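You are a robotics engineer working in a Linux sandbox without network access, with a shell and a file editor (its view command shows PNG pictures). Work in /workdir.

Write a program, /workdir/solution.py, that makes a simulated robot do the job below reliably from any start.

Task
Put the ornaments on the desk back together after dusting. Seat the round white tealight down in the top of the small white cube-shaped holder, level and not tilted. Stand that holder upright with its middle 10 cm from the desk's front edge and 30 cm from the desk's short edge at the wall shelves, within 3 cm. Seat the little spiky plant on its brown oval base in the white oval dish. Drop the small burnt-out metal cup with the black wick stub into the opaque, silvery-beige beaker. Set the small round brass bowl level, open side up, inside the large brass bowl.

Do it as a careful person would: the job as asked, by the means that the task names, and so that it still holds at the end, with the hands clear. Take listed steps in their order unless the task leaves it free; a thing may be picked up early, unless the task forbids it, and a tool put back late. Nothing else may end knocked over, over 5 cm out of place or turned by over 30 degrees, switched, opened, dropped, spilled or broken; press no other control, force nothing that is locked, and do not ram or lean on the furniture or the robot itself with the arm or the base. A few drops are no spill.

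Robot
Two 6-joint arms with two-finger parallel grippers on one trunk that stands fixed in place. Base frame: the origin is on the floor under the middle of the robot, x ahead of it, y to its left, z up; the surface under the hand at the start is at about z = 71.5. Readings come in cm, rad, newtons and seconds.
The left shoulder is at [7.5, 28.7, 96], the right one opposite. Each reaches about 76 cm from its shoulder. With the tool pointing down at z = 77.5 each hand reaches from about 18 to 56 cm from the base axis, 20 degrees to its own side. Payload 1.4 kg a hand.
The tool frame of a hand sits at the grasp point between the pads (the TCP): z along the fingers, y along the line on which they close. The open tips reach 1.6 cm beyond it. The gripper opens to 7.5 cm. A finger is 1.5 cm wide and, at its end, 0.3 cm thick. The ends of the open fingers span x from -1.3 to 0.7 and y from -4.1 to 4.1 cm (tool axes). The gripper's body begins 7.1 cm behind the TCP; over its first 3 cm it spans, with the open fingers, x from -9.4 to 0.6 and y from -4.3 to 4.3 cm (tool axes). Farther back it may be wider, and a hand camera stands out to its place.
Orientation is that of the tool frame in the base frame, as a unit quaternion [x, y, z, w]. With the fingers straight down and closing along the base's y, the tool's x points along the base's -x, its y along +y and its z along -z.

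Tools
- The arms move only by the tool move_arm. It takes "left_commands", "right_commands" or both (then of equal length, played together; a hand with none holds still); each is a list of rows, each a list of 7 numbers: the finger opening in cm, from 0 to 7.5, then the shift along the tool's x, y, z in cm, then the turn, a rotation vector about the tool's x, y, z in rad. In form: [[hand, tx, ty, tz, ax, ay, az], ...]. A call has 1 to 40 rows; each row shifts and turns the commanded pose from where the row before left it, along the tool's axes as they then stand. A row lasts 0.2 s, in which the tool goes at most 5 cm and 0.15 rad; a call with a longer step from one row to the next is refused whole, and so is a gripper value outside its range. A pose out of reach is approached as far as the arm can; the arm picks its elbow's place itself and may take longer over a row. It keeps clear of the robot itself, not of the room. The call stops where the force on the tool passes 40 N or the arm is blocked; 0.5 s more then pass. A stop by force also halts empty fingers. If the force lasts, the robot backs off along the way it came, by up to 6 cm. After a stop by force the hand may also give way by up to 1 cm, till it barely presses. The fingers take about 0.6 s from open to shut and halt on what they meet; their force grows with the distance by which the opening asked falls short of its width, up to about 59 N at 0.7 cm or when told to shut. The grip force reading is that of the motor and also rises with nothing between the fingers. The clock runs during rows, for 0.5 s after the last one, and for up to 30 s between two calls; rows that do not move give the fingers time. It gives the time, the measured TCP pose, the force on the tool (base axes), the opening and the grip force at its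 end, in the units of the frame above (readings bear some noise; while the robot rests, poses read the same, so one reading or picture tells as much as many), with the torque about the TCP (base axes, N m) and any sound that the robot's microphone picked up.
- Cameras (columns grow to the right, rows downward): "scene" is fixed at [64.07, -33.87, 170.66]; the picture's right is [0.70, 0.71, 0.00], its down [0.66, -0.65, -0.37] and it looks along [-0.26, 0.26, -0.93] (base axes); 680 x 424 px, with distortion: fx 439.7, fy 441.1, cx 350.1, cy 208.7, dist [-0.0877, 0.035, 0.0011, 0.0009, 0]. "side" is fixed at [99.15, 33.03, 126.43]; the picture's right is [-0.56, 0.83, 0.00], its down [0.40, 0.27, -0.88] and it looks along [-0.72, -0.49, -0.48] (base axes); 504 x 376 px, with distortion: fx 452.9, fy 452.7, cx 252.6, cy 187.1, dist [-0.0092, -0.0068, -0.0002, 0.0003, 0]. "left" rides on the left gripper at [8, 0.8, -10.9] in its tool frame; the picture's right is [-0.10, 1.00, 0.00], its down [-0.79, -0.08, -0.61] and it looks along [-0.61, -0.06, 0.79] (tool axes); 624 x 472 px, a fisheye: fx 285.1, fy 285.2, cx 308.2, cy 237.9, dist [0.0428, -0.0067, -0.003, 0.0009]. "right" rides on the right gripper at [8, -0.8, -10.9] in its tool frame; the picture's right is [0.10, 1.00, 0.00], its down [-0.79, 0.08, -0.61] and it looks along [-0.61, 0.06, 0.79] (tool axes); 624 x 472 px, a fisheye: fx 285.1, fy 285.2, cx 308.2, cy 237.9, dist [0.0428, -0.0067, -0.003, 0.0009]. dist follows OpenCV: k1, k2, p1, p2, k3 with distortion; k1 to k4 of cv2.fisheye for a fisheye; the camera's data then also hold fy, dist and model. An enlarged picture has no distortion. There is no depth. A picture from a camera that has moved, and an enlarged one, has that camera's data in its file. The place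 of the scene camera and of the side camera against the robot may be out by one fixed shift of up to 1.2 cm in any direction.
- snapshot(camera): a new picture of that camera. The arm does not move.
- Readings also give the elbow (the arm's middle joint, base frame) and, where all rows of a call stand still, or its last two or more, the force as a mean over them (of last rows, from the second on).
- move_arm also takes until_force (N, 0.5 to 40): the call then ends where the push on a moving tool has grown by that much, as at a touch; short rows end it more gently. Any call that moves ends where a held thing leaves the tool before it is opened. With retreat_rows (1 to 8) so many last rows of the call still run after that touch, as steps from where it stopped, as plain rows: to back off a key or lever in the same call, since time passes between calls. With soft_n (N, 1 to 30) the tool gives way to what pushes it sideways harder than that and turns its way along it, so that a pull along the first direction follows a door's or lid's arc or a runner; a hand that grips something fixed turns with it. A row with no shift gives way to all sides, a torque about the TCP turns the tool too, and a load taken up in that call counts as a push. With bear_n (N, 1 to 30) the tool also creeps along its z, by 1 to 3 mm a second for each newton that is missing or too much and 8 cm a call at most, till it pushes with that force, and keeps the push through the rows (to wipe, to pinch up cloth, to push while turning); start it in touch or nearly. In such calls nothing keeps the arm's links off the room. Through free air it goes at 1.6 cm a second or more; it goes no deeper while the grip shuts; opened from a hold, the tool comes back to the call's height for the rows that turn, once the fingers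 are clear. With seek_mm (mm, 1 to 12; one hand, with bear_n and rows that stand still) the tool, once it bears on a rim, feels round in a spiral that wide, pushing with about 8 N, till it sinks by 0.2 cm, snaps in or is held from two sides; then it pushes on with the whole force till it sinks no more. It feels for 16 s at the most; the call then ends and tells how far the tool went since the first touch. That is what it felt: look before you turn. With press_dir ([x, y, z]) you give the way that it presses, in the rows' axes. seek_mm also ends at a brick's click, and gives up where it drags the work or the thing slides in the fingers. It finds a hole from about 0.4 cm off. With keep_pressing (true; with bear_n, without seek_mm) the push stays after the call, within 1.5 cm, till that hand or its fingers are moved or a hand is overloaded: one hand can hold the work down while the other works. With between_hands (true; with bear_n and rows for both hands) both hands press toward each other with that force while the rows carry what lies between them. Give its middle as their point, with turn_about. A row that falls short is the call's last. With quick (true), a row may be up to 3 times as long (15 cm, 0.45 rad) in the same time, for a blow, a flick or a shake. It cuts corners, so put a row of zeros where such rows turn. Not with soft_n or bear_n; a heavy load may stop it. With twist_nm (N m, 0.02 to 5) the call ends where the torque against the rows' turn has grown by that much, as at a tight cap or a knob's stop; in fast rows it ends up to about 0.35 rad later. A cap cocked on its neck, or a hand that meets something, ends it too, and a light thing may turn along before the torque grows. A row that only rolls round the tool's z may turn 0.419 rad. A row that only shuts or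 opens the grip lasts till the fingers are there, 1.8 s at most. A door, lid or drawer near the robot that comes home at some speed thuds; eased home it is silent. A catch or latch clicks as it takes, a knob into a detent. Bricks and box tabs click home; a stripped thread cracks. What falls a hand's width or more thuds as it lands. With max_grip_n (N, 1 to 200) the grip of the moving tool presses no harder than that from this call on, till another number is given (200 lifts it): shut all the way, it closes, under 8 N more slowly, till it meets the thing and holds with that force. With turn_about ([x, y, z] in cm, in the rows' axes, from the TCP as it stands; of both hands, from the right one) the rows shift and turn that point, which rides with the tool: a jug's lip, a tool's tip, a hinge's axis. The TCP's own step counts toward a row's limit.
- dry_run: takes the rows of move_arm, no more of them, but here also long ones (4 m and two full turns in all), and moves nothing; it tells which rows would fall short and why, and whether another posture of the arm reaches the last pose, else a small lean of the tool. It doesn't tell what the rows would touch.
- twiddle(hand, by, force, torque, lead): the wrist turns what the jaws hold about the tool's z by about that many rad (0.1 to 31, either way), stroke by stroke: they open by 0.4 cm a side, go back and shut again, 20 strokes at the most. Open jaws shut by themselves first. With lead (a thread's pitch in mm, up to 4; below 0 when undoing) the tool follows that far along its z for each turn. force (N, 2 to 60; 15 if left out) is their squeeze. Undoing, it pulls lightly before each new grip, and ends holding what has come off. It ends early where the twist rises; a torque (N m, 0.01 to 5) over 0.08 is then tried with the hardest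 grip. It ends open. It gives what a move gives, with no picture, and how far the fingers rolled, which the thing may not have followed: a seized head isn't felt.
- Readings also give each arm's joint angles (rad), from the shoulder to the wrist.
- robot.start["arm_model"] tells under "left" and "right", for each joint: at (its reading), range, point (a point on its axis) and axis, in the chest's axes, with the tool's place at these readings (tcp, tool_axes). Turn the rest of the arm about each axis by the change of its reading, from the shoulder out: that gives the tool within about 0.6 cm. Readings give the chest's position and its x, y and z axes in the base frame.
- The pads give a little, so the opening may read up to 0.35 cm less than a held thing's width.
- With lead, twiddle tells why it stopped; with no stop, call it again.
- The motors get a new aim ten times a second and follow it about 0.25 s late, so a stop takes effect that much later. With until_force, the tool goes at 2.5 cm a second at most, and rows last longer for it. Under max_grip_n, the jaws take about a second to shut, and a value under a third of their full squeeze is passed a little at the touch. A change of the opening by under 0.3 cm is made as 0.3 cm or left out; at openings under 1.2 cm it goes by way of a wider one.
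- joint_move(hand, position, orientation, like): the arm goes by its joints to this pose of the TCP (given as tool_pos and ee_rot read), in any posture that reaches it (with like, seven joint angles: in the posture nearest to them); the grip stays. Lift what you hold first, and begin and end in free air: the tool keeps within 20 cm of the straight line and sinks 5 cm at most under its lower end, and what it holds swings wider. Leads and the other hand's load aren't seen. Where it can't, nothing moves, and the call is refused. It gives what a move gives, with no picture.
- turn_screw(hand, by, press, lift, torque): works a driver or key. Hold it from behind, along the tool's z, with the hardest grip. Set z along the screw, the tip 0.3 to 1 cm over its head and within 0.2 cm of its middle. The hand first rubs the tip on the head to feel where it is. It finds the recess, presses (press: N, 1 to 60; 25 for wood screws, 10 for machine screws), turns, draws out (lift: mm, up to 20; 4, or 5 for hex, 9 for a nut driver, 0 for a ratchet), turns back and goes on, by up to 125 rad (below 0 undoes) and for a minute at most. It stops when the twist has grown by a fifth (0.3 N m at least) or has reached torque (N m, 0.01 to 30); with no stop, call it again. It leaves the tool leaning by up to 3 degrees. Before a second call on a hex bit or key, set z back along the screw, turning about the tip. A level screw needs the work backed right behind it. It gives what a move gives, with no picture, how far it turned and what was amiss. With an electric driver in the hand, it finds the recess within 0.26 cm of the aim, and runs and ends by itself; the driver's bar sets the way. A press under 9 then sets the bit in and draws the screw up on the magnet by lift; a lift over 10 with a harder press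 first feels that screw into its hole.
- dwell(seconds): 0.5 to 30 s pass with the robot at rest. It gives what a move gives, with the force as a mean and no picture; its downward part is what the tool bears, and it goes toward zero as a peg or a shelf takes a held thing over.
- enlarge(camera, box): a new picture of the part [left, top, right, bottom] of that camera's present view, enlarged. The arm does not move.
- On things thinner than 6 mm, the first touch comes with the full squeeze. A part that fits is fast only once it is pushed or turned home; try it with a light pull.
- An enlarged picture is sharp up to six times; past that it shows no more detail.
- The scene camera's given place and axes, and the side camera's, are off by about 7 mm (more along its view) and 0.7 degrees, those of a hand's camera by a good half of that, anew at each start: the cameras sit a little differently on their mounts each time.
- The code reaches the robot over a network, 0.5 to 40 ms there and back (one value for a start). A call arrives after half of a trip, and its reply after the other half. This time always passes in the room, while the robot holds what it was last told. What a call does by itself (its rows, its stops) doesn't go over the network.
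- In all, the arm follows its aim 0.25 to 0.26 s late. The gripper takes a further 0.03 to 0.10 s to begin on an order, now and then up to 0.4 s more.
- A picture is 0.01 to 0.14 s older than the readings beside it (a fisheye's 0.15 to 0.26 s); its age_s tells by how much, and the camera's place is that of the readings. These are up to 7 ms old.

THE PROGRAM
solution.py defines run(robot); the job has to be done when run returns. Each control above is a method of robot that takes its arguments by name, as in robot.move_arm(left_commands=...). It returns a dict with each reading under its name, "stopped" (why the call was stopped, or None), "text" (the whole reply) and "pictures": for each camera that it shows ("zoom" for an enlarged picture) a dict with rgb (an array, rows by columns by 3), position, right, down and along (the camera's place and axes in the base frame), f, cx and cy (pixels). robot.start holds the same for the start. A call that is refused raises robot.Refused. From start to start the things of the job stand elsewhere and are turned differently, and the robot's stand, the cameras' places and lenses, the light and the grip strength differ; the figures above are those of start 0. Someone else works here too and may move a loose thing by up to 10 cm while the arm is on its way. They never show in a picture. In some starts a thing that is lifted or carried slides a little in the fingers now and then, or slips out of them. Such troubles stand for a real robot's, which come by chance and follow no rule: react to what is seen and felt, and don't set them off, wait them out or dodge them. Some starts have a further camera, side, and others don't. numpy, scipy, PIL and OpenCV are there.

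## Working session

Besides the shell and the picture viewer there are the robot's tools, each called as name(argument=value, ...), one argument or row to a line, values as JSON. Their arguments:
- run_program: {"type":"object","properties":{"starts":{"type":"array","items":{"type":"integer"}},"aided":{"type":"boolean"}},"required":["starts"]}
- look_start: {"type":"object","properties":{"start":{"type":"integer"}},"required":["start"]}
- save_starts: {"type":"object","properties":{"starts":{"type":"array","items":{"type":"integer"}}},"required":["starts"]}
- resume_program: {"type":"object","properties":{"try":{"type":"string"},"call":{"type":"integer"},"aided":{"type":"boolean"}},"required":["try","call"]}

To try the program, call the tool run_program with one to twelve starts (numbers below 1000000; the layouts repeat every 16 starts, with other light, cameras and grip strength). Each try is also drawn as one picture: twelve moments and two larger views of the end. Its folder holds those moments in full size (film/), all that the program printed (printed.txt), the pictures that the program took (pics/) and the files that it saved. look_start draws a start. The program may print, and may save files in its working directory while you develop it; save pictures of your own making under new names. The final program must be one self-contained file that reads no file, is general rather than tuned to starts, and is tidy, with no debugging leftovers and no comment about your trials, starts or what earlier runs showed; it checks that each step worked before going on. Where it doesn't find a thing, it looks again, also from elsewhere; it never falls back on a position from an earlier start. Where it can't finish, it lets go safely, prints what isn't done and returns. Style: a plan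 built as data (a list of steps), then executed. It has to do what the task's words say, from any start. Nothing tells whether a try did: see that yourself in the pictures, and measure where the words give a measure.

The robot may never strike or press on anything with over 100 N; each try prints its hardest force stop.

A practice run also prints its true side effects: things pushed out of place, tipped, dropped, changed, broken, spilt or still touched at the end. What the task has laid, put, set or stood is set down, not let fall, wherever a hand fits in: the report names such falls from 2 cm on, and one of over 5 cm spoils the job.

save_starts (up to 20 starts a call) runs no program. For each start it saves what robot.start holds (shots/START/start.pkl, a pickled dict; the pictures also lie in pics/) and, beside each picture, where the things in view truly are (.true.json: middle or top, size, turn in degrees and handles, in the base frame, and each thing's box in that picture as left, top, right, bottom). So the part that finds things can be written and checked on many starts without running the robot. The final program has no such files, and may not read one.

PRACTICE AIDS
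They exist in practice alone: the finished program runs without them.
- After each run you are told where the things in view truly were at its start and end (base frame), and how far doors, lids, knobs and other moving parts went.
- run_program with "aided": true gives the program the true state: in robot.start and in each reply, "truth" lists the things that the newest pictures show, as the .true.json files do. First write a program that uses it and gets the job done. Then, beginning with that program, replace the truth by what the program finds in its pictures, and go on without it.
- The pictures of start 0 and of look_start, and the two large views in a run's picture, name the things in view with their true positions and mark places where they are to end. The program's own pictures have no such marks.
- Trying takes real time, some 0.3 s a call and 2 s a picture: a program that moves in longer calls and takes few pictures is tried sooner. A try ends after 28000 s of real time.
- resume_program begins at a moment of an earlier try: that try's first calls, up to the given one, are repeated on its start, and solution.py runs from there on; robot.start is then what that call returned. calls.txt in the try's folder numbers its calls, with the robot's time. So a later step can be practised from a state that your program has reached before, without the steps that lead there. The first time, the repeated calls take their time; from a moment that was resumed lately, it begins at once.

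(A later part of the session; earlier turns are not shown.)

```bash
cd /workdir && cat dev/p4_arm.py
```

```text
# ---------------------------------------------------------------- reach and room

SIDES = {"left": 1, "right": -1}
SHOULDER = np.array([6.0, 30.0, 96.0])            # of the left arm, on its first axis
WRIST = np.array([-4.3, 0.0, -16.7])              # where the last two axes cross, in the tool frame
UPPER_ARM, FOREARM, WRIST_LINK = 26.4, 25.2, 7.38
CLUTTER = ((30.5, 7.5), (40.0, 13.0), (50.0, 25.0))   # behind this depth, other things stand this high
PRESSING = 8.0                                    # in N; less may be the friction of the joints
ABOVE_ALL = DESK_Z + 15                           # a hand at this height clears the things wherever they stand
OUT_OF_REACH = "out of reach"


def leaning(tilt=0.0, lean=0.0):
    """Fingers down, tilted ahead within the plane of the pads and leant to the left."""
    return turn([lean, 0, 0]) @ turn([0, -tilt, 0]) @ np.diag([-1.0, 1.0, -1.0])


def from_shoulder(side, tools):
    return tools[..., :3, 3] + tools[..., :3, :3] @ WRIST - SHOULDER * [1, SIDES[side], 1]


def reach_margin(side, tools):
    """How far the joints stay from their limits at these tool poses; negative out of reach."""
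    wrist, along = from_shoulder(side, tools), tools[..., :3, 2]
    out = unit(wrist * [1, 1, 0])
    pitch = np.arctan2((along * out).sum(-1), -along[..., 2])
    ahead = length(wrist[..., :2]) - 2.0 - WRIST_LINK * np.sin(pitch)
    height = wrist[..., 2] + WRIST_LINK * np.cos(pitch)
    span = np.hypot(ahead, height)
    bend = np.arccos(np.clip((span ** 2 - UPPER_ARM ** 2 - FOREARM ** 2) / (2 * UPPER_ARM * FOREARM), -1, 1))
    shoulder = np.arctan2(ahead, height) - np.arctan2(FOREARM * np.sin(bend), UPPER_ARM + FOREARM * np.cos(bend))
    wrist_pitch = np.pi - pitch - shoulder - bend - 0.24
    lean_axis = out * np.cos(pitch)[..., None] + UP * np.sin(pitch)[..., None]
    roll = np.arccos(np.clip(-(tools[..., :3, 0] * lean_axis).sum(-1), -1, 1))
    return np.min([(UPPER_ARM + FOREARM - 1 - span) / 15, 2.7 - bend, 1.536 - abs(wrist_pitch), 2.06 - roll], 0)


def heading(side, tool):
    """The tool's yaw, counted from the arm's plane so that it turns the way the wrist can."""
    x, y, _ = from_shoulder(side, tool)
    plane = np.arctan2(y, x)
    return plane + wrap(np.arctan2(-tool[0, 1], tool[1, 1]) - plane)


def difference(a, b):
    return length(b[:3, 3] - a[:3, 3]), length(turn_vector(a[:3, :3].T @ b[:3, :3]))


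def between(side, start, goal, step):
    """Tool poses along a straight line, at most step cm apart."""
    first, last = heading(side, start), heading(side, goal)
    bare = turn(-first * UP) @ start[:3, :3]
    rest = turn_vector(turn(-last * UP) @ goal[:3, :3] @ bare.T)
    count = int(max(difference(start, goal)[0] / step, (abs(last - first) + length(rest)) / min(0.12, 0.06 * step))) + 1
    share = np.arange(1, count + 1)[:, None] / count
    return pose(start[:3, 3] + share * (goal[:3, 3] - start[:3, 3]),
                turn((first + share * (last - first)) * UP) @ turn(share * rest) @ bare)


def way_out(tools):
    """The upward direction within the plane of the pads."""
    closing = tools[..., :3, 1]
    return unit(UP - closing * closing[..., 2:])


def pinch(tool):
    """The frame between the pads, with y along the closing line and z along the way out."""
    closing, up = tool[:3, 1], way_out(tool)
    return pose(carry(tool, UP), np.c_[np.cross(closing, up), closing, up])


def clearance(points, places, factors=None):
    """The least distance of each set of points from the desk, what is on it, and the trunk.

    The distance from a thing named in factors counts that many times; only their hollows are open.
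    """
    factors = factors or {}
    gaps = np.minimum(np.maximum(points[..., 0] - 13, abs(points[..., 1]) - 36),
                      (points[..., 2] - DESK_Z) * factors.get("desk", 1))
    depth = carry(inverse(places["desk"]), points)[..., 0] if "desk" in places else np.zeros(gaps.shape)
    for name, placed in places.items():
        if name != "desk":
            shape, own = SHAPES[name], carry(inverse(placed), points)
            near = length(own[..., :2]) < shape.radius + 8
            gaps[near] = np.minimum(gaps[near], shape.distance(own[near], name not in factors) * factors.get(name, 1))
            depth[length(own[..., :2]) < shape.radius] = 0
    for begins, height in CLUTTER:
        gaps = np.minimum(gaps, np.maximum(begins - depth, points[..., 2] - DESK_Z - height) + 0.5)
    return gaps.min(-1)


# ---------------------------------------------------------------- an arm

class Arm:
    """One arm with its hand and camera. Its readings are corrected by what the camera sees."""

    def __init__(self, robot, side):
        self.robot, self.side = robot, side
        self.read(robot.start)
        self.opening = WIDE_OPEN
        self.offset, self.twist = np.zeros(3), np.eye(3)      # from the readings to the map
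        self.checked_at = None                                # the reading at the last correction
        self.mount = inverse(self.reading) @ Picture(robot.start["pictures"][side]).stated_pose
        self.stated_mount, self.seen_mounts = self.mount, []
        self.load = {}                                        # what it carries, in the tool frame

    def read(self, reply):
        rotation = Rotation.from_quat(reply[self.side + "_ee_rot"]).as_matrix()
        self.reading = pose(reply[self.side + "_tool_pos"], rotation)
        self.gap = reply[self.side + "_finger_gap"]
        self.presses = reply[self.side + "_force"][2] > PRESSING

    @property
    def tool(self):
        return pose(self.reading[:3, 3] + self.offset, self.twist @ self.reading[:3, :3])

    @property
    def park_pose(self):
        sign = SIDES[self.side]
        return standing(18, 52 * sign, 99, 60 * DEG * sign) @ pose(rotation=leaning())

    @property
    def parked(self):
        return difference(self.reading, self.park_pose)[0] < 6

    def correct(self, tool):
        self.offset = tool[:3, 3] - self.reading[:3, 3]
        self.twist = tool[:3, :3] @ self.reading[:3, :3].T
        self.checked_at = self.reading

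    def doubt(self):
        """How far the hand may be from where it is believed to be."""
        if self.checked_at is None:
            shift, angle = 1.5, 3 * DEG
        else:
            distance, turned = difference(self.checked_at, self.reading)
            way = min(1.0, distance / 30 + turned)
            shift, angle = 0.2 + 0.6 * way, (0.6 + 2.4 * way) * DEG
        return spread_of(shift, min(shift, 1.0), angle, angle)

    def margin(self, tools):
        """The reach margin at tool poses of the map."""
        return reach_margin(self.side, pose(tools[..., :3, 3] - self.offset, self.twist.T @ tools[..., :3, :3]))

    def points(self):
        """Points of the hand and its load, in the tool frame."""
        loads = [carry(placed, SHAPES[name].points) for name, placed in self.load.items()]
        return np.vstack([hand_points(self.gap)] + loads)

    def send(self, rows, **options):
        """Play rows of six numbers; tells why the arm stopped early, if it did."""
        for first in range(0, len(rows), 40):
            commands = [[float(self.opening), *map(float, row)] for row in rows[first:first + 40]]
            reply = self.robot.move_arm(**{self.side + "_commands": commands}, **options)
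            self.read(reply)
            if reply["stopped"]:
                return reply["stopped"]
            if OUT_OF_REACH in reply["text"]:
                self.read(self.robot.dwell(seconds=0.6))
                return OUT_OF_REACH
        return None

    def grip(self, opening, **options):
        self.opening = opening
        self.send(np.zeros((1, 6)), **options)

    def follow(self, corners, step, **options):
        """Go through tool poses on straight lines, pausing at each, and let the arm settle."""
        rows, here = [], self.tool
        for corner in corners:
            for there in between(self.side, here, corner, step):
                change = inverse(here) @ there
                rows.append(np.r_[change[:3, 3], turn_vector(change[:3, :3])])
                here = there
            rows.append(np.zeros(6))
        return self.send(rows + [np.zeros(6)] * 2, **options)

    def error(self, goal):
        """The shift that the load's foot, or else the TCP, lacks to a tool pose, and the angle."""
        point = next(iter(self.load.values()), np.eye(4))[:3, 3]
        return carry(goal, point) - carry(self.tool, point), difference(self.tool, goal)[1]

    def is_at(self, goal, level, height, angle=3.5 * DEG):
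        shift, off = self.error(goal)
        return length(shift[:2]) < level and abs(shift[2]) < height and off < angle

    def move(self, goal, level, height, stride, most_force):
        """Go to a pose nearby, adding to the command until the soft joints have followed.

        The hand goes down by at most stride at a time, so that it is set right on the way.
        """
        for _ in range(6 + int(length(self.error(goal)[0]) / stride)):
            if self.presses or self.is_at(goal, level, height, 2.5 * DEG):
                break
            shift, angle = self.error(goal)
            left = shift * max(0, 1 - stride / max(-shift[2], 1e-6))
            aim = shifted(goal, -left) if angle > 2 * DEG else shifted(self.tool, shift - left)
            guard = {"until_force": most_force} if shift[2] < -0.3 else {}
            stopped = self.follow([aim], 1.0, **guard)
            if stopped:
                return stopped
        return None

    def ease(self):
        """Draw the command up until the hand presses no longer; tells whether it did press."""
        pressed = self.presses
        for _ in range(6):
            if self.presses:
                self.follow([shifted(self.tool, 0.8 * UP)], 1.0)
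        return pressed

    def route(self, goal, places, reserve):
        """The corners of a way to a pose that keeps clear of everything and in reach; a load is carried low."""
        start, points, others = self.tool, self.points(), without(places, self.load)
        lowest = min(start[2, 3], goal[2, 3]) if self.load else ABOVE_ALL
        best, found = -np.inf, None
        for inward, lift in product((0, 5, 10), np.arange(0, 20, 1.5)):
            detour = 0.1 * (inward + lift)
            if best > -detour:
                continue
            up, over = (shifted(end, UP * max(0, lowest + lift - end[2, 3])) for end in (start, goal))
            way = between(self.side, up, over, 2.0)
            middle = way[len(way) // 2]
            corners = [up, over, goal]
            if inward:
                corners.insert(1, shifted(middle, -inward * unit(from_shoulder(self.side, middle) * [1, 1, 0])))
            legs = [between(self.side, a, b, 2.0) for a, b in zip([start] + corners, corners)]
            room = clearance(carry(np.vstack(legs[1:-1]), points), others).min() - (2.3 if self.load else 4.0)
            lack = np.minimum(self.margin(np.vstack(legs)) - reserve, 0)
            score = min(room, 0) + 20 * (lack.min() + lack.mean()) - detour
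            if score > best:
                best, found = score, corners
        return found

    def travel(self, goal, places):
        for reserve in (0.03, 0.1, 0.2):
            corners = self.route(goal, places, reserve)
            stopped = self.follow(corners[:1], 1.8) if corners[0][2, 3] > self.tool[2, 3] + 2 else None
            stopped = stopped or self.follow(corners, 1.8 if self.load else 3.5)
            if not stopped or (stopped == OUT_OF_REACH and self.is_at(goal, 2.5, 2.5, 8 * DEG)):
                return
            if stopped != OUT_OF_REACH:
                break
        raise Trouble(f"the {self.side} arm stopped on its way ({stopped})")

    def park(self, places):
        if not self.parked:
            self.twist = np.eye(3)
            self.travel(shifted(self.park_pose, self.offset), places)

    def vantage(self, point, places):
        """The cost of the best tool pose from which the camera looks down on a point, and that pose."""
        *shift, yaw, tilt = np.random.default_rng(0).uniform([-24, -22, 16, -110, -15], [14, 22, 30, 110, 25], (6000, 5)).T
        tools = pose(np.transpose(shift) + [*point[:2], DESK_Z],
                     turn(np.outer(yaw * DEG, UP)) @ turn(np.outer(tilt * DEG, [0, -1, 0])) @ leaning())
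        cameras = tools @ self.mount
        seen = carry(inverse(cameras), [point])[:, 0]
        across, down = seen[:, :2].T / np.maximum(seen[:, 2], 1e-6)
        slant = np.arccos(unit(cameras[:, :3, 3] - point) @ UP)
        costs = (np.maximum(slant / DEG - 12, 0) / 5 + length(seen) / 12 + abs(across) + abs(down + 0.45)
                 + length(tools[:, :3, 3] - self.tool[:3, 3]) / 40 + length(tools[:, :3, 1] - self.tool[:3, 1]) / 2)
        able = (self.margin(tools) > 0.12) & (abs(across) < 0.7) & (abs(down + 0.5) < 0.3)
        for index in np.flatnonzero(able)[np.argsort(costs[able])][:60]:
            if clearance(carry(tools[index], hand_points(WIDE_OPEN)), places) > 4:
                return costs[index], tools[index]
        return np.inf, None

    def photograph(self, box=None):
        if box is None:
            return Picture(self.robot.snapshot(camera=self.side)["pictures"][self.side])
        return Picture(self.robot.enlarge(camera=self.side, box=box)["pictures"]["zoom"])

    def without_hand(self, picture):
        body = np.r_[BODY_POINTS * [1, 1.3, 1], [[0, -3, -16], [0, 3, -16]]]
        for points in (finger_points(self.gap, -1), finger_points(self.gap, 1), body):
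            picture.cover(carry(inverse(self.mount), points))
        return picture

    def measure_mount(self, picture):
        """Find from the open fingers where the camera really sits on the hand."""
        freedom = spread_of(0.4, 0.5, 0.4 * DEG, 0.4 * DEG)
        fingers, backed, _ = View([picture], self.stated_mount).refined("fingers", {"fingers": np.eye(4)}, freedom, 1)
        self.seen_mounts.append((backed, inverse(fingers) @ self.stated_mount))
        backed, mount = max(self.seen_mounts, key=lambda seen: seen[0])
        if backed > 0.6:
            self.mount = mount

    def view(self):
        picture = self.photograph()
        if self.gap > WIDE_OPEN - 0.1:
            self.measure_mount(picture)
        return View([self.without_hand(picture)], self.tool @ self.mount)

    def enlarge(self, view, point, half=105):
        whole = view.pictures[0]
        height, width = whole.free.shape
        column, row = np.clip(view.pixels(whole, point), half, [width - half, height - half]).astype(int).tolist()
        view.add(self.without_hand(self.photograph([column - half, row - half, column + half, row + half])))
```

```bash
cd /workdir && cat dev/p6_job.py
```

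```text
# ---------------------------------------------------------------- the plan

def grips(on_thing, on_pad, tilts, yaw=0.0, lean=0.0):
    """Tool poses in a thing's frame that bring a point between the pads onto a point of the thing."""
    return [pose(on_thing, turn(yaw * DEG * UP) @ leaning(tilt * DEG, lean * DEG)) @ pose(-np.array(on_pad))
            for tilt in tilts]


@dataclass
class Step:
    """Take a thing and put it into a container, or on a spot of the desk."""
    text: str
    thing: str
    target: str
    grips: list
    width: float                                  # of the thing between the pads
    opening: float                                # of the fingers while they close in
    squeeze: float                                # in N
    aim: float                                    # how near the thing is brought to its seat
    limits: tuple                                 # done within this level distance, height and tilt
    spot: tuple = None                            # on the desk, from its corner
    narrow: bool = False                          # the fingers stay above the container's rim
    leeway: float = 0                             # the seat lies this far off the middle, for the outer finger


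PLAN = [
    Step("seat the tealight in its holder", "tealight", "holder",
         grips((0, 0, 0.65), (0.1, 0, 1.6), (0, 8, 16, 24, 32, 40)),
         width=3.75, opening=5.8, squeeze=14, aim=0.13, limits=(0.8, 0.75, 9 * DEG), narrow=True),
    Step("stand the holder 10 cm from the front edge and 30 cm from the short edge", "holder", "desk",
         grips((0, 0, 4.8), (-0.6, 0, 0), (0, 10, 20, 30)),
         width=5.15, opening=7.2, squeeze=22, aim=0.3, limits=(2.2, 0.8, 6 * DEG), spot=(10, -30, 0)),
    Step("seat the plant in the oval dish", "plant", "dish",
         grips((-0.1, 0, 4.2), (-0.1, 0, 0.4), (-15, -8, 0), yaw=180)
         + grips((-0.1, 0, 4.2), (-0.4, 0, 0.4), (30, 38)),
         width=5.7, opening=7.5, squeeze=28, aim=0.3, limits=(3.5, 1.2, 15 * DEG)),
    Step("drop the burnt-out cup into the beaker", "burnt-out cup", "beaker",
         grips((0, 0, 0.65), (0.1, 0, 1.6), (0, 8, 16, 24, 32, 40)),
         width=3.75, opening=5.8, squeeze=7, aim=0.4, limits=(3.7, 5.0, np.pi), narrow=True),
    Step("set the small bowl in the large bowl", "small bowl", "large bowl",
         grips((0, -7.05, 4.2), (-0.1, 0, 1.3), (8, 16, 24), lean=20)
         + grips((0, 7.05, 4.2), (-0.1, 0, 1.3), (8, 16, 24), lean=-20),
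         width=0.4, opening=3.0, squeeze=50, aim=0.25, limits=(1.7, 1.0, 12 * DEG), leeway=0.2),
]
STRIDE = 3.0                                      # the hand goes down no farther between two looks
TRIES = 4                                         # for a step, and one more for each step that is done
MOST_TRIES = 25
BOTH_REACH = np.array([36.0, 0.0, DESK_Z])        # a place that either hand reaches with ease


def anchor(step, places):
    """The middle of the place where a step's thing is to stand."""
    if step.target == "desk":
        return places["desk"] @ pose(step.spot)
    return seated_in(step.target, places[step.target])


def seats(step):
    """Poses about the anchor in which the thing may be let go."""
    if step.target == "desk":
        shifts = 1.4 * np.array([(0, 0, 0), (1, 0, 0), (-1, 0, 0), (0, 1, 0), (0, -1, 0)])
        return np.vstack([shifted(turns(np.arange(0, 360, 15) * DEG), shift) for shift in shifts])
    if SHAPES[step.target].symmetry == np.pi:
        return turns(np.array([0, 180, -8, 8, 172, 188]) * DEG)
    return turns(np.arange(0, 360, 7.5) * DEG)


def letting_go(step, places, seat, held):
    """The tool poses at which the thing is let go over these seats."""
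    middle = anchor(step, places)
    tools = middle @ seat @ inverse(held)
    if not step.narrow:
        return shifted(tools, step.leeway * unit((middle[:3, 3] - tools[..., :3, 3]) * [1, 1, 0]))
    rim = places[step.target][2, 3] + SHAPES[step.target].height
    tips = carry(tools, hand_points(step.width))[..., 2].min(-1)
    return shifted(tools, np.maximum(rim + 0.1 - tips, 0)[..., None] * UP)


def misplacement(step, places):
    """How far a thing is from its seat: level distance, height and tilt."""
    off = inverse(anchor(step, places)) @ places[step.thing]
    return length(off[:2, 3]), abs(off[2, 3]), tilt_of(off)


def aside(step, places, near):
    """The move of a step's thing to a free spot of the desk, near a point."""
    spots = np.array(list(product(np.arange(8.0, 27), np.arange(-85.0, -7), [0])))
    points = carry(places["desk"], spots)
    gaps = np.full(len(spots), 4.0 + SHAPES[step.thing].radius)
    for name, placed in [*places.items(), *((other.thing, anchor(other, places)) for other in PLAN if other.spot)]:
        if name != "desk" and name != step.thing and not (name in places and stands_in(name, step.thing, places)):
            gaps = np.minimum(gaps, SHAPES[name].beyond([np.max(SHAPES[name].wall, 0)], carry(inverse(placed), points)))
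    spot = spots[np.argmax(10 * gaps - length(points - near))]
    return replace(step, target="desk", spot=spot, aim=0.6, limits=(4.0, 0.8, 6 * DEG), narrow=False, leeway=0)


def holds(arm, step):
    return abs(arm.gap - step.width) < 0.8 and arm.gap > 0.12


# ---------------------------------------------------------------- doing it

class Job:
    def __init__(self, robot):
        self.arms = [Arm(robot, side) for side in SIDES]
        self.map = Map(robot)
        self.tried = Counter()                    # how often each step was tried and each thing not found
        self.attempts = defaultdict(list)         # the tool poses that were tried for a thing, by arm
        self.dropped = set()                      # things that fell and have not been set down since
        self.step, self.taken_from = PLAN[0], None

    @property
    def places(self):
        return self.map.places

    def park(self, but=None):
        for arm in self.arms:
            if arm is not but:
                arm.park(self.places)

    def done(self, step):
        if step.thing not in (self.places if step.target == "desk" else self.map.contents):
            return False
        if step.thing not in self.places or (step.thing in self.dropped and not step.narrow):
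            return False
        return all(np.less_equal(misplacement(step, self.places), step.limits))

    def next_step(self):
        """The first step that is not done and may still be tried, by a fresh look at the whole desk."""
        self.park()
        self.map.survey()
        waiting = [step for step in PLAN if not self.done(step)]
        return next((step for step in waiting if self.tried[step.text] < TRIES + len(PLAN) - len(waiting)), None)

    # ---- choosing

    def rate(self, arm, step, tools, points, places, close_to, least=0.3):
        """A score for each tool pose by its room, its reach and its camera's sight; very low where it is unfit."""
        reach = np.minimum(arm.margin(tools), arm.margin(shifted(tools, 9 * UP)))
        scores, able = np.full(len(tools), -100.0), reach > 0.03
        if able.any():
            factors = {**dict.fromkeys(close_to, 4), "desk": 6}
            room = np.min([clearance(carry(shifted(tools[able], way_out(tools[able]) * lift), points), places, factors)
                           for lift in (0, 2, 4.5)], 0)
            sight = clearance(carry(tools[able], SIGHT_POINTS), without(places, factors), {"desk": 100})
            fair = 3 * np.tanh(room / 2) + 3 * np.tanh(reach[able] / 0.17) + np.tanh(sight / 1.5) - 1
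            scores[able] = np.where(room > least, fair, -50)
        for tried in self.attempts[step.thing, arm.side]:
            scores -= np.exp(-(((tools - tried) / [0.7, 0.7, 0.7, 5]) ** 2).sum((1, 2)))
        return scores

    def rate_seats(self, arm, step, held, places, least=0.3):
        """A score for each seat, for a thing held like this."""
        others = without(places, self.map.with_riders(step.thing))
        options = seats(step)
        tools = shifted(letting_go(step, self.places, options, held), 0.6 * UP * step.narrow)
        scores = self.rate(arm, step, tools, hand_points(step.width + 1.0), others, [step.target], least)
        if step.target == "desk":
            scores[clearance(carry(anchor(step, self.places) @ options, SHAPES[step.thing].points + UP), others) < 0.3] = -50
        elif SHAPES[step.target].power > 2:
            along, across = (tools[:, :3, 1] @ self.places[step.target][:3, :2]).T
            scores += 1.5 * abs(along * across)   # a square leaves most play along its diagonals
        return scores - 1.2 * length(options[:, :2, 3]) - 1e-4 * np.arange(len(scores))

    def choose_grip(self, step, places):
        """The arm and the tool pose on the thing that suit both taking and placing best; None if none do."""
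        best, found = -5.0, None
        others, close_to = without(places, self.map.riders(step.thing)), [step.thing, container_of(step.thing, places)]
        for arm, grip in product(self.arms, step.grips):
            options = likenesses(step.thing) @ grip
            taking = self.rate(arm, step, places[step.thing] @ options, hand_points(step.opening), others, close_to)
            if taking.max() < -5:
                continue
            both = taking.max(), self.rate_seats(arm, step, inverse(grip), places).max()
            score = min(both) + 0.3 * sum(both) - 2.5 * np.arcsin(abs(grip[2, 0]))
            if score > best:
                best, found = score, (arm, options[taking.argmax()])
        note("grip", found and found[0].side, found and found[1], best)  # DEV
        return found

    def making_room(self, step):
        """The move that makes a step possible: of a thing that is in the way, or else of its own thing."""
        for other in PLAN:
            if other.thing in self.places and other.thing not in (step.thing, step.target, *self.map.contents):
                if self.choose_grip(step, without(self.places, self.map.with_riders(other.thing))):
                    return aside(other, self.places, self.places[other.thing][:3, 3])
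        return aside(step, self.places, BOTH_REACH)

    # ---- moving by sight

    def hover(self, arm, tool, least):
        """The lowest pose above a tool pose at which hand and load are well clear; an empty hand stays high."""
        tools = shifted(np.tile(tool, (16, 1, 1)), np.outer(least + np.arange(16.0), UP))
        clear = clearance(carry(tools, arm.points()), without(self.places, arm.load)) > (2.3 if arm.load else 4.0)
        if not arm.load:
            clear &= (tools[:, 2, 3] > ABOVE_ALL) | (arm.margin(shifted(tools, UP)) < 0.03)
        return tools[clear.argmax() if clear.any() else 0]

    def look(self, arm, step, focus, enlarged=False):
        if arm.load and not holds(arm, step):
            raise Trouble(f"the {step.thing} has left the hand")
        _, moved = self.map.look(arm, focus, enlarged)
        return moved

    def watch(self, *arguments):
        for name in self.look(*arguments):
            raise Moved(f"the {name} was moved")

    def close_in(self, arm, step, focus, goal, level, height, stride=STRIDE):
        """Move to goal(), which follows what is seen, until the hand is seen to be there or felt to rest."""
        enlarged = min(level, height) < 0.25 and focus != "desk" and SHAPES[focus].radius < 4
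        most_force, touches = 13, 0
        for _ in range(6):
            if arm.move(goal(), 0.7 * level, 0.7 * height, stride, most_force):
                most_force = min(most_force + 6, 25)      # the joints' friction counts in it
            touches += arm.ease()
            self.watch(arm, step, focus, enlarged)
            note("close_in", most_force, arm.error(goal())[0], arm.error(goal())[1] / DEG)  # DEV
            if arm.is_at(goal(), level, height):
                return
            if touches == 2:
                height = 1.0 if arm.load and not step.narrow else 0.3
                break
        if not arm.is_at(goal(), 2 * level, 2 * height, 6 * DEG):
            raise Trouble(f"the hand stays {length(arm.error(goal())[0]):.1f} cm from its aim")

    def come_over(self, arm, step, focus, goal):
        """Travel to above goal() and go down, stride by stride, until it is near."""
        arm.travel(self.hover(arm, goal(), 1.5), self.places)
        for _ in range(8):
            self.watch(arm, step, focus)
            above = -arm.error(goal())[0][2]
            if above < STRIDE + 0.5:
                return
            arm.follow([shifted(goal(), (above - STRIDE) * UP)], 1.0, until_force=20)

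    def look_down(self, point):
        """A hand's view of a point from above, with an enlargement; None if no hand gets there."""
        cost, tool, arm = min(((*arm.vantage(point, self.places), arm) for arm in self.arms), key=lambda way: way[0])
        if tool is None:
            return None
        self.park(but=arm)
        arm.grip(WIDE_OPEN)
        arm.travel(tool, self.places)
        view, _ = self.map.look(arm)
        arm.enlarge(view, point)
        keep("down", view, self.places, arm)  # DEV
        return view

    def search(self, name):
        """Look for a thing from above: where it was last seen, in the containers and all over the desk."""
        last = self.map.last_seen[name][:3, 3] if name in self.map.last_seen else BOTH_REACH
        points = [np.r_[last[:2], DESK_Z], *carry(self.places["desk"], list(product((8, 26), range(-8, -90, -20), [0])))]
        points += [seated_in(other, placed)[:3, 3] for other, placed in self.places.items() if fits_in(name, other)]
        for point in sorted(points, key=lambda point: length((point - last)[:2])):
            view = self.look_down(point)
            if view and self.map.find_near(view, name, point, least=FOUND + 0.07):
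                return
        self.tried[name] += 1
        raise Trouble(f"the {name} is not found")

    # ---- taking and placing

    def reach_for(self, step):
        """Bring the open fingers around the thing; tells of which arm."""
        choice = self.choose_grip(step, self.places)
        if choice is None:
            raise Trouble(f"no hand has room and reach for the {step.thing}")
        arm, grip = choice
        self.attempts[step.thing, arm.side].append(self.places[step.thing] @ grip)
        self.park(but=arm)
        arm.grip(WIDE_OPEN)

        def grasp(back=0.0):
            tool = self.places[step.thing] @ grip
            return shifted(tool, back * way_out(tool))

        self.come_over(arm, step, step.thing, lambda: grasp(4.0))
        arm.opening = step.opening
        self.close_in(arm, step, step.thing, lambda: grasp(4.0), 0.6, 1.0, 2 * STRIDE)
        self.close_in(arm, step, step.thing, grasp, 0.3, 0.2 if SHAPES[step.thing].height < 2 else 0.3)
        return arm

    def take(self, step):
        """Pick the thing up; tells with which arm."""
        self.map.contents.pop(step.thing, None)
        arm = despite_moves(self.reach_for, step)
        arm.grip(0, max_grip_n=step.squeeze)
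        for _ in range(4):
            if arm.gap > step.width + 0.4:        # a fingertip that drags on the desk halts a gentle grip
                arm.follow([shifted(arm.tool, 0.2 * UP)], 1.0)
        if not holds(arm, step):
            raise Trouble(f"the fingers close to {arm.gap:.1f} cm, which is not the {step.thing}")
        self.look(arm, step, step.thing, SHAPES[step.thing].height < 2)
        self.taken_from = self.places[step.thing][:3, 3]
        arm.load = {name: inverse(arm.tool) @ self.places[name] for name in self.map.with_riders(step.thing)}
        arm.follow([shifted(arm.tool, 3 * UP)], 0.6)
        self.look(arm, step, None)
        return arm

    def lower(self, arm, step):
        """Carry the thing over its seat and bring it down."""
        scores = self.rate_seats(arm, step, arm.load[step.thing], self.places, least=-1.2)
        if scores.max() < -5:
            raise Trouble(f"there is no room or reach to place the {step.thing}")
        seat = seats(step)[scores.argmax()]

        def goal(lift=0.0):
            return shifted(letting_go(step, self.places, seat, arm.load[step.thing]), lift * UP)

        self.attempts[step.thing, arm.side].append(goal())
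        self.come_over(arm, step, step.target, lambda: goal(1.6))
        self.close_in(arm, step, step.target, lambda: goal(1.6), step.aim, 0.5)
        if step.narrow:
            self.close_in(arm, step, step.target, goal, 1.5 * step.aim, 0.15, 0.5)
            return
        for most_force in (10, 14, 18):
            arm.follow([goal(-0.5)], 0.4, until_force=most_force)
            rests = arm.ease()
            self.look(arm, step, step.target)
            note("set_down", goal()[:3, 3] - arm.tool[:3, 3])  # DEV
            if rests or arm.error(goal())[0][2] > -0.35:
                break
        if arm.error(goal())[0][2] < -2.0:
            raise Trouble(f"the {step.thing} does not come down")

    def place(self, arm, step):
        despite_moves(self.lower, arm, step)
        fall = anchor(step, self.places)[2, 3] - self.places[step.thing][2, 3]
        self.map.put(step.thing, shifted(self.places[step.thing], fall * UP))
        self.dropped.discard(step.thing)
        self.let_go(arm, step)

    def let_go(self, arm, step):
        """Open the fingers and take the hand up and away."""
        opening, arm.load = max(arm.opening, min(WIDE_OPEN, step.width + 1.2)), {}
        for _ in range(5):
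            arm.grip(opening)
            if arm.gap > opening - 0.25:
                break
            arm.grip(max(arm.gap - 0.35, 0))      # fingers that spread within a container would lift it
            arm.follow([shifted(arm.tool, 0.6 * way_out(arm.tool))], 1.0)
        out = shifted(arm.tool, 3.5 * way_out(arm.tool))
        arm.follow([out, self.hover(arm, out, 2)], 1.5)

    def inspect(self, step):
        """Look from above at how the thing, and what it holds, has come to rest."""
        point = anchor(step, self.places)[:3, 3]
        view = self.look_down(point)
        for name in self.map.with_riders(step.thing):
            if not (view and self.map.find_near(view, name, point, reach=3, least=CONFIRMED)):
                self.map.contents.pop(name, None)
                raise Trouble(f"the {name} is not seen at its place")
        note("inspect", misplacement(step, self.places))  # DEV
        if not self.done(step):
            raise Trouble(f"the {step.thing} does not sit right")

    def move_thing(self, step):
        self.step = step
        self.place(self.take(step), step)
        self.inspect(step)

    def do(self, step):
        self.tried[step.text] += 1
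        for name in (step.target, step.thing):
            if name not in self.places or (is_home(name, self.places) and name not in self.map.contents):
                if self.tried[name] > 1:
                    raise Trouble(f"the {name} is still missing")
                self.search(name)
        if not self.done(step):
            if self.choose_grip(step, self.places) is None:
                self.move_thing(self.making_room(step))
            self.move_thing(step)

    # ---- when a step has failed

    def put_down(self, arm, step):
        """Set what the hand holds back on the desk, by sight or else by touch."""
        try:
            despite_moves(self.lower, arm, aside(step, self.places, self.taken_from))
        except Trouble:
            if holds(arm, step):
                foot = (arm.tool @ arm.load[step.thing])[2, 3]
                arm.follow([shifted(arm.tool, (DESK_Z - 0.5 - foot) * UP)], 0.5, until_force=8)

    def recover(self):
        """Free the hands, and note where what they held may be now."""
        step = self.step
        for arm in self.arms:
            arm.ease()
            if arm.load:
                arm.send(np.zeros((3, 6)))
                if holds(arm, step):
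                    self.put_down(arm, step)
                if not holds(arm, step):
                    self.dropped.add(step.thing)
                for name, held in arm.load.items():
                    self.places[name] = self.map.last_seen[name] = upright(arm.tool @ held)
                    self.map.contents.pop(name, None)
            if not arm.parked:
                self.let_go(arm, step)


def despite_moves(action, *arguments):
    """Do an action, beginning it again if things are moved meanwhile."""
    for _ in range(3):
        try:
            return action(*arguments)
        except Moved as moved:
            note("MOVED", moved)  # DEV
            continue
    return action(*arguments)


def run(robot):
    job = Job(robot)
    for _ in range(MOST_TRIES):
        try:
            step = job.next_step()
            if step is None:
                break
            job.do(step)
        except (Trouble, robot.Refused) as trouble:
            print(f"Setback: {str(trouble)[:90]}")
            note("TROUBLE", trouble)  # DEV
            job.recover()
    left = [step.text for step in PLAN if not job.done(step)]
    print("Not done: " + "; ".join(left) if left else "All done.")
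```

```bash
cd /workdir && cat dev/harness.py build.py sm.py lg.sh dev/an.py dev/t25.py dev/t17.py; ls runs | tail -30
```

```text
# ---- DEV harness
import pickle, time, traceback
np.set_printoptions(precision=2, suppress=True, linewidth=200)
_LOG = open("log.txt", "w"); _KEPT = []; _STATE = {"n": 0, "t": 0, "truth": None, "pic": 0}
def _fmt(v):
    if isinstance(v, np.ndarray) and v.shape == (4, 4): return f"{v[:3,3]} yaw {yaw_of(v)/DEG:.0f} tilt {tilt_of(v)/DEG:.1f}"
    if isinstance(v, (float, np.floating)): return f"{v:.2f}"
    if isinstance(v, (list, tuple)): return "[" + " ".join(map(_fmt, v)) + "]"
    if isinstance(v, dict): return "{" + " ".join(f"{k}:{_fmt(x)}" for k, x in v.items()) + "}"
    return str(v)
def note(*a): print(f"#{_STATE['n']} {_STATE['t']:.0f}s", *map(_fmt, a), file=_LOG, flush=True)
def keep(tag, view, places, arm=None):
    _KEPT.append(dict(tag=tag, n=_STATE["n"], camera=view.camera.copy(), places={k: v.copy() for k, v in places.items()}, truth=_STATE["truth"],
        pics=[p.data for p in view.pictures], arm=arm and dict(side=arm.side, gap=arm.gap, tool=arm.tool, reading=arm.reading, mount=arm.mount, load=dict(arm.load))))
    if arm: note("drift", arm.offset, turn_vector(arm.twist) / DEG, "tool", arm.tool[:3, 3])
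_init = Picture.__init__
def _init2(self, data):
    _init(self, data); self.data = {k: v for k, v in data.items() if k != "rgb"}
Picture.__init__ = _init2
class _Spy:
    def __init__(s, robot): s._r = robot; s.start = robot.start; s.Refused = robot.Refused
    def __getattr__(s, name):
        def call(**k):
            r = getattr(s._r, name)(**k); _STATE["n"] += 1; _STATE["t"] = r.get("t", _STATE["t"])
            for p in r.get("pictures", {}).values(): p["call"] = _STATE["n"]; _STATE["pic"] += 1; p["index"] = _STATE["pic"]
            if name == "snapshot" and r.get("truth"): _STATE["truth"] = r["truth"]
            if name == "move_arm":
                h = "left" if "left_commands" in k else "right"; rows = np.array(k[h + "_commands"])
                print(f"   m{_STATE['n']} {h[0]} n={len(rows)} g={rows[0,0]:.1f} d={rows[:,1:4].sum(0)} pos={r[h+'_tool_pos']} F={r[h+'_force']} gap={r[h+'_finger_gap']} gf={r[h+'_finger_force']}",
                      r["stopped"] or "", "REACH " + str([v for x, v in r.items() if "out of reach" in x]) + str(r[h + "_joint angles"]) if "out of reach" in r["text"] else "", [x for x in r if "sound" in x and r[x]] and str([r[x] for x in r if "sound" in x]) or "", file=_LOG, flush=True)
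            return r
        return call
SLIPS = []
_send = Arm.send; _RNG = np.random.default_rng()
def _send2(self, rows, **options):
    name = next(iter(self.load), None)
    if name in SLIPS and len(rows) > 7 and not options and self.opening == 0 and _RNG.random() < (0.25 if len(rows) < 11 else 1):
        SLIPS.remove(name); k = int(_RNG.integers(3, min(len(rows), 38) - 3)); gap = min(self.gap + 0.7, 7.5)
        commands = [[0.0 if i < k else float(gap), *map(float, row)] for i, row in enumerate(rows[:k + 3])]
        self.read(self.robot.move_arm(**{self.side + "_commands": commands})); _send(self, np.zeros((4, 6)))
        note("INJECT", name, k, len(rows), self.tool[:3, 3]); return "the held thing left the tool"
    return _send(self, rows, **options)
Arm.send = _send2
_run = run
def run(robot):
    t0 = time.time()
    try: _run(_Spy(robot))
    except Exception: note(traceback.format_exc()); print(traceback.format_exc()[-400:])
    finally:
        pickle.dump(_KEPT, open("kept.pkl", "wb")); note("real", time.time() - t0, "cpu", time.process_time())
import glob,sys
src="\n\n".join(open(f).read().rstrip("\n")+"\n" for f in sorted(glob.glob('/workdir/dev/p[0-9]_*.py')))
if sys.argv[1:]==['final']:
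    src="".join(l for l in src.splitlines(True) if "# DEV" not in l).rstrip("\n")+"\n"
else: src+=open('/workdir/dev/harness.py').read()
compile(src,'solution.py','exec'); open('/workdir/solution.py','w').write(src); print(len(src.splitlines()),'lines')
import sys,glob,re,os
sys.path.insert(0,'/workdir/dev')
from an import *
# one line per run: inspections, final truth, troubles
for d in sorted(glob.glob(f'runs/{sys.argv[1]}_start*'),key=lambda d:int(d.split('start')[1])):
    L=open(d+'/log.txt').read().splitlines(); out=[]
    for i,l in enumerate(L):
        if ' inspect ' in l:
            f=[x for x in L[max(0,i-2):i] if 'find_near' in x]; m=re.findall(r'[\d.]+',l.split('inspect')[1])
            out.append('/'.join(re.search(r' (\d\.\d\d) ',x).group(1)[1:] for x in f)+f"({float(m[0]):.1f},{float(m[1]):.1f},{float(m[2])/DEG:.0f})")
    T={}
    for k in load(os.path.basename(d)): T.update(tru(k))
    print(d[9:].ljust(8),' '.join(out),'| tilt',[int(T[n][3]) for n in ('tealight','holder','plant','burnt-out cup','small bowl') if n in T],L[-1].split('s ',1)[-1])
    for l in L:
        if 'TROUBLE' in l or 'INJECT' in l or 'REACH' in l or 'left the tool' in l or 'MOVED' in l or 'Error' in l: print('     ',l[:260])
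#!/bin/bash
# lg.sh run pattern before after
grep -v "survey\|drift" runs/$1/log.txt | sed -E 's/ gf=.*  *$//; s/ yaw -?[0-9]+//' | grep -B${3:-10} -A${4:-0} -- "$2" | cut -c1-${5:-150}
from common import *
HALF={'tealight':.85,'burnt-out cup':.75,'holder':3.0,'small bowl':2.67,'large bowl':3.75,'beaker':4.75,'dish':2.75,'plant':5.75}
def load(run): return pickle.load(open(f'/workdir/runs/{run}/kept.pkl','rb'))
def tru(k): return {NAMES[t['name']]:np.r_[t['centre'][:2],t['foot_top_z'][0],t['tilt'],t['yaw']] for t in k['truth'] or [] if t['name'] in NAMES and 'centre' in t}
def view_of(run,k,mask=True):
    files=sorted(glob.glob(f'/workdir/runs/{run}/pics/*.png')); files=[f for f in files if not os.path.basename(f).startswith('000')]
    pics=[]
    for d in k['pics']:
        p=Picture({**d,'rgb':cv2.imread(files[d['index']-1])[...,::-1].copy()})
        if k['arm'] and mask:
            a=Arm.__new__(Arm); a.gap=k['arm']['gap']; a.mount=k['arm']['mount']; a.without_hand(p)
        pics.append(p)
    v=View(pics[:1],k['camera'].copy())
    for p in pics[1:]: v.add(p)
    return v
def crop(v,places,point,i=-1,half=150,size=520,names=None):
    p=v.pictures[i]; k=size/(2*half); u=(v.pixels(p,point)*k).astype(int); h=size//2; H,W=(np.array(p.free.shape)*k).astype(int); u=np.clip(u,[0,0],[W,H])
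    return cv2.copyMakeBorder(draw(v,places,p,k,names),h,h,h,h,0)[u[1]:u[1]+size,u[0]:u[0]+size]
if __name__=='__main__':
    run=sys.argv[1]; K=load(run); T0=tru(K[0]); off=np.mean([K[0]['places'][n][:2,3]-T0[n][:2] for n in T0 if n in K[0]['places']],0)
    for k in K:
        a=k['arm']
        if a and a['load']:
            n=list(a['load'])[0]; T=tru(k); e=a['tool']@a['load'][n]; c=CONTAINERS.get(n)
            if n not in T: continue
            o=k['places'][c][:2,3]-T[c][:2] if c in T else off
            print(k['n'],n[:6],'err',np.r_[e[:2,3]-o,e[2,3]]-T[n][:3],'tilt',round(tilt_of(e)/DEG,1),T[n][3],'held',a['load'][n][:3,3],'read-true z',round(a['reading'][2,3]-T[n][2],2),len(k['pics']))
from an import *
import common
# replay the first survey of recorded runs
for d in sorted(sum((glob.glob(f'runs/{b}_start*') for b in sys.argv[2:]),[]))[int(sys.argv[1])::2]:
    run=os.path.basename(d); k=load(run)[0]; v=view_of(run,k); T=tru(k)
    M=Map.__new__(Map); M.places={'desk':k['places']['desk']}; M.contents={}; M.last_seen={}; M.fixed_view=lambda:v; sc={}
    common.note=lambda *a: sc.__setitem__(a[1],a[2]); M.survey(); P=M.places
    off=np.median([P[n][:2,3]-T[n][:2] for n in ('holder','beaker','small bowl','tealight','burnt-out cup') if n in T and n in P],0)
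    def ratio(placed):
        middles=np.array([(x,y,0.2) for x,y in product(np.arange(-0.8,0.9,0.2),repeat=2) if np.hypot(x,y)<0.9]); ring=SHAPES["burnt-out cup"].ring(1,1,0,16)
        i,o=(v.colours(carry(placed,middles[:,None]+r*ring)).mean(-1) for r in (.25,.9)); return np.nanmin(i.max(1)/np.median(o,1))
    print(run.ljust(12),' '.join(f"{n[:3]} {sc[n]:.2f}"+(f"/{length(P[n][:2,3]-T[n][:2]-off):.1f}" if n in P and n in T else '' if n in P else '!!!') for n in SEARCH_ORDER),[round(float(ratio(P[n])),2) for n in ('burnt-out cup','tealight') if n in P],flush=True)
from an import *
# overlays: args run:n[:thing] ...
ims=[]
for arg in sys.argv[1:]:
    run,n,*name=arg.split(':'); K=load(run); k=[q for q in K if q['n']<=int(n)][-1]; v=view_of(run,k); pl=dict(k['places'])
    for m,h in (k['arm']['load'] if k['arm'] else {}).items(): pl[m]=k['arm']['tool']@h
    if name:
        nm=[x for x in pl if x.startswith(name[0])][0]
        ims.append(crop(v,pl,pl[nm][:3,3]+UP,half=int(name[1]) if name[1:] else 150,size=480))
    else: ims.append(cv2.resize(draw(v,pl),(640,480)))
W=max(i.shape[1] for i in ims); ims=[cv2.copyMakeBorder(i,0,0,0,W-i.shape[1],0) for i in ims]
mont(ims,'pics/a.png',3 if W<500 else 2)
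013_start5
014_start35
014_start45
014_start46
014_start47
014_start49
014_start50
014_start52
014_start54
014_start55
014_start56
015_start56
016_start51
016_start57
016_start58
016_start59
016_start60
016_start61
017_start54
017_start64
017_start65
017_start66
017_start67
017_start68
017_start69
017_start71
017_start72
017_start73
017_start74
017_start75
```

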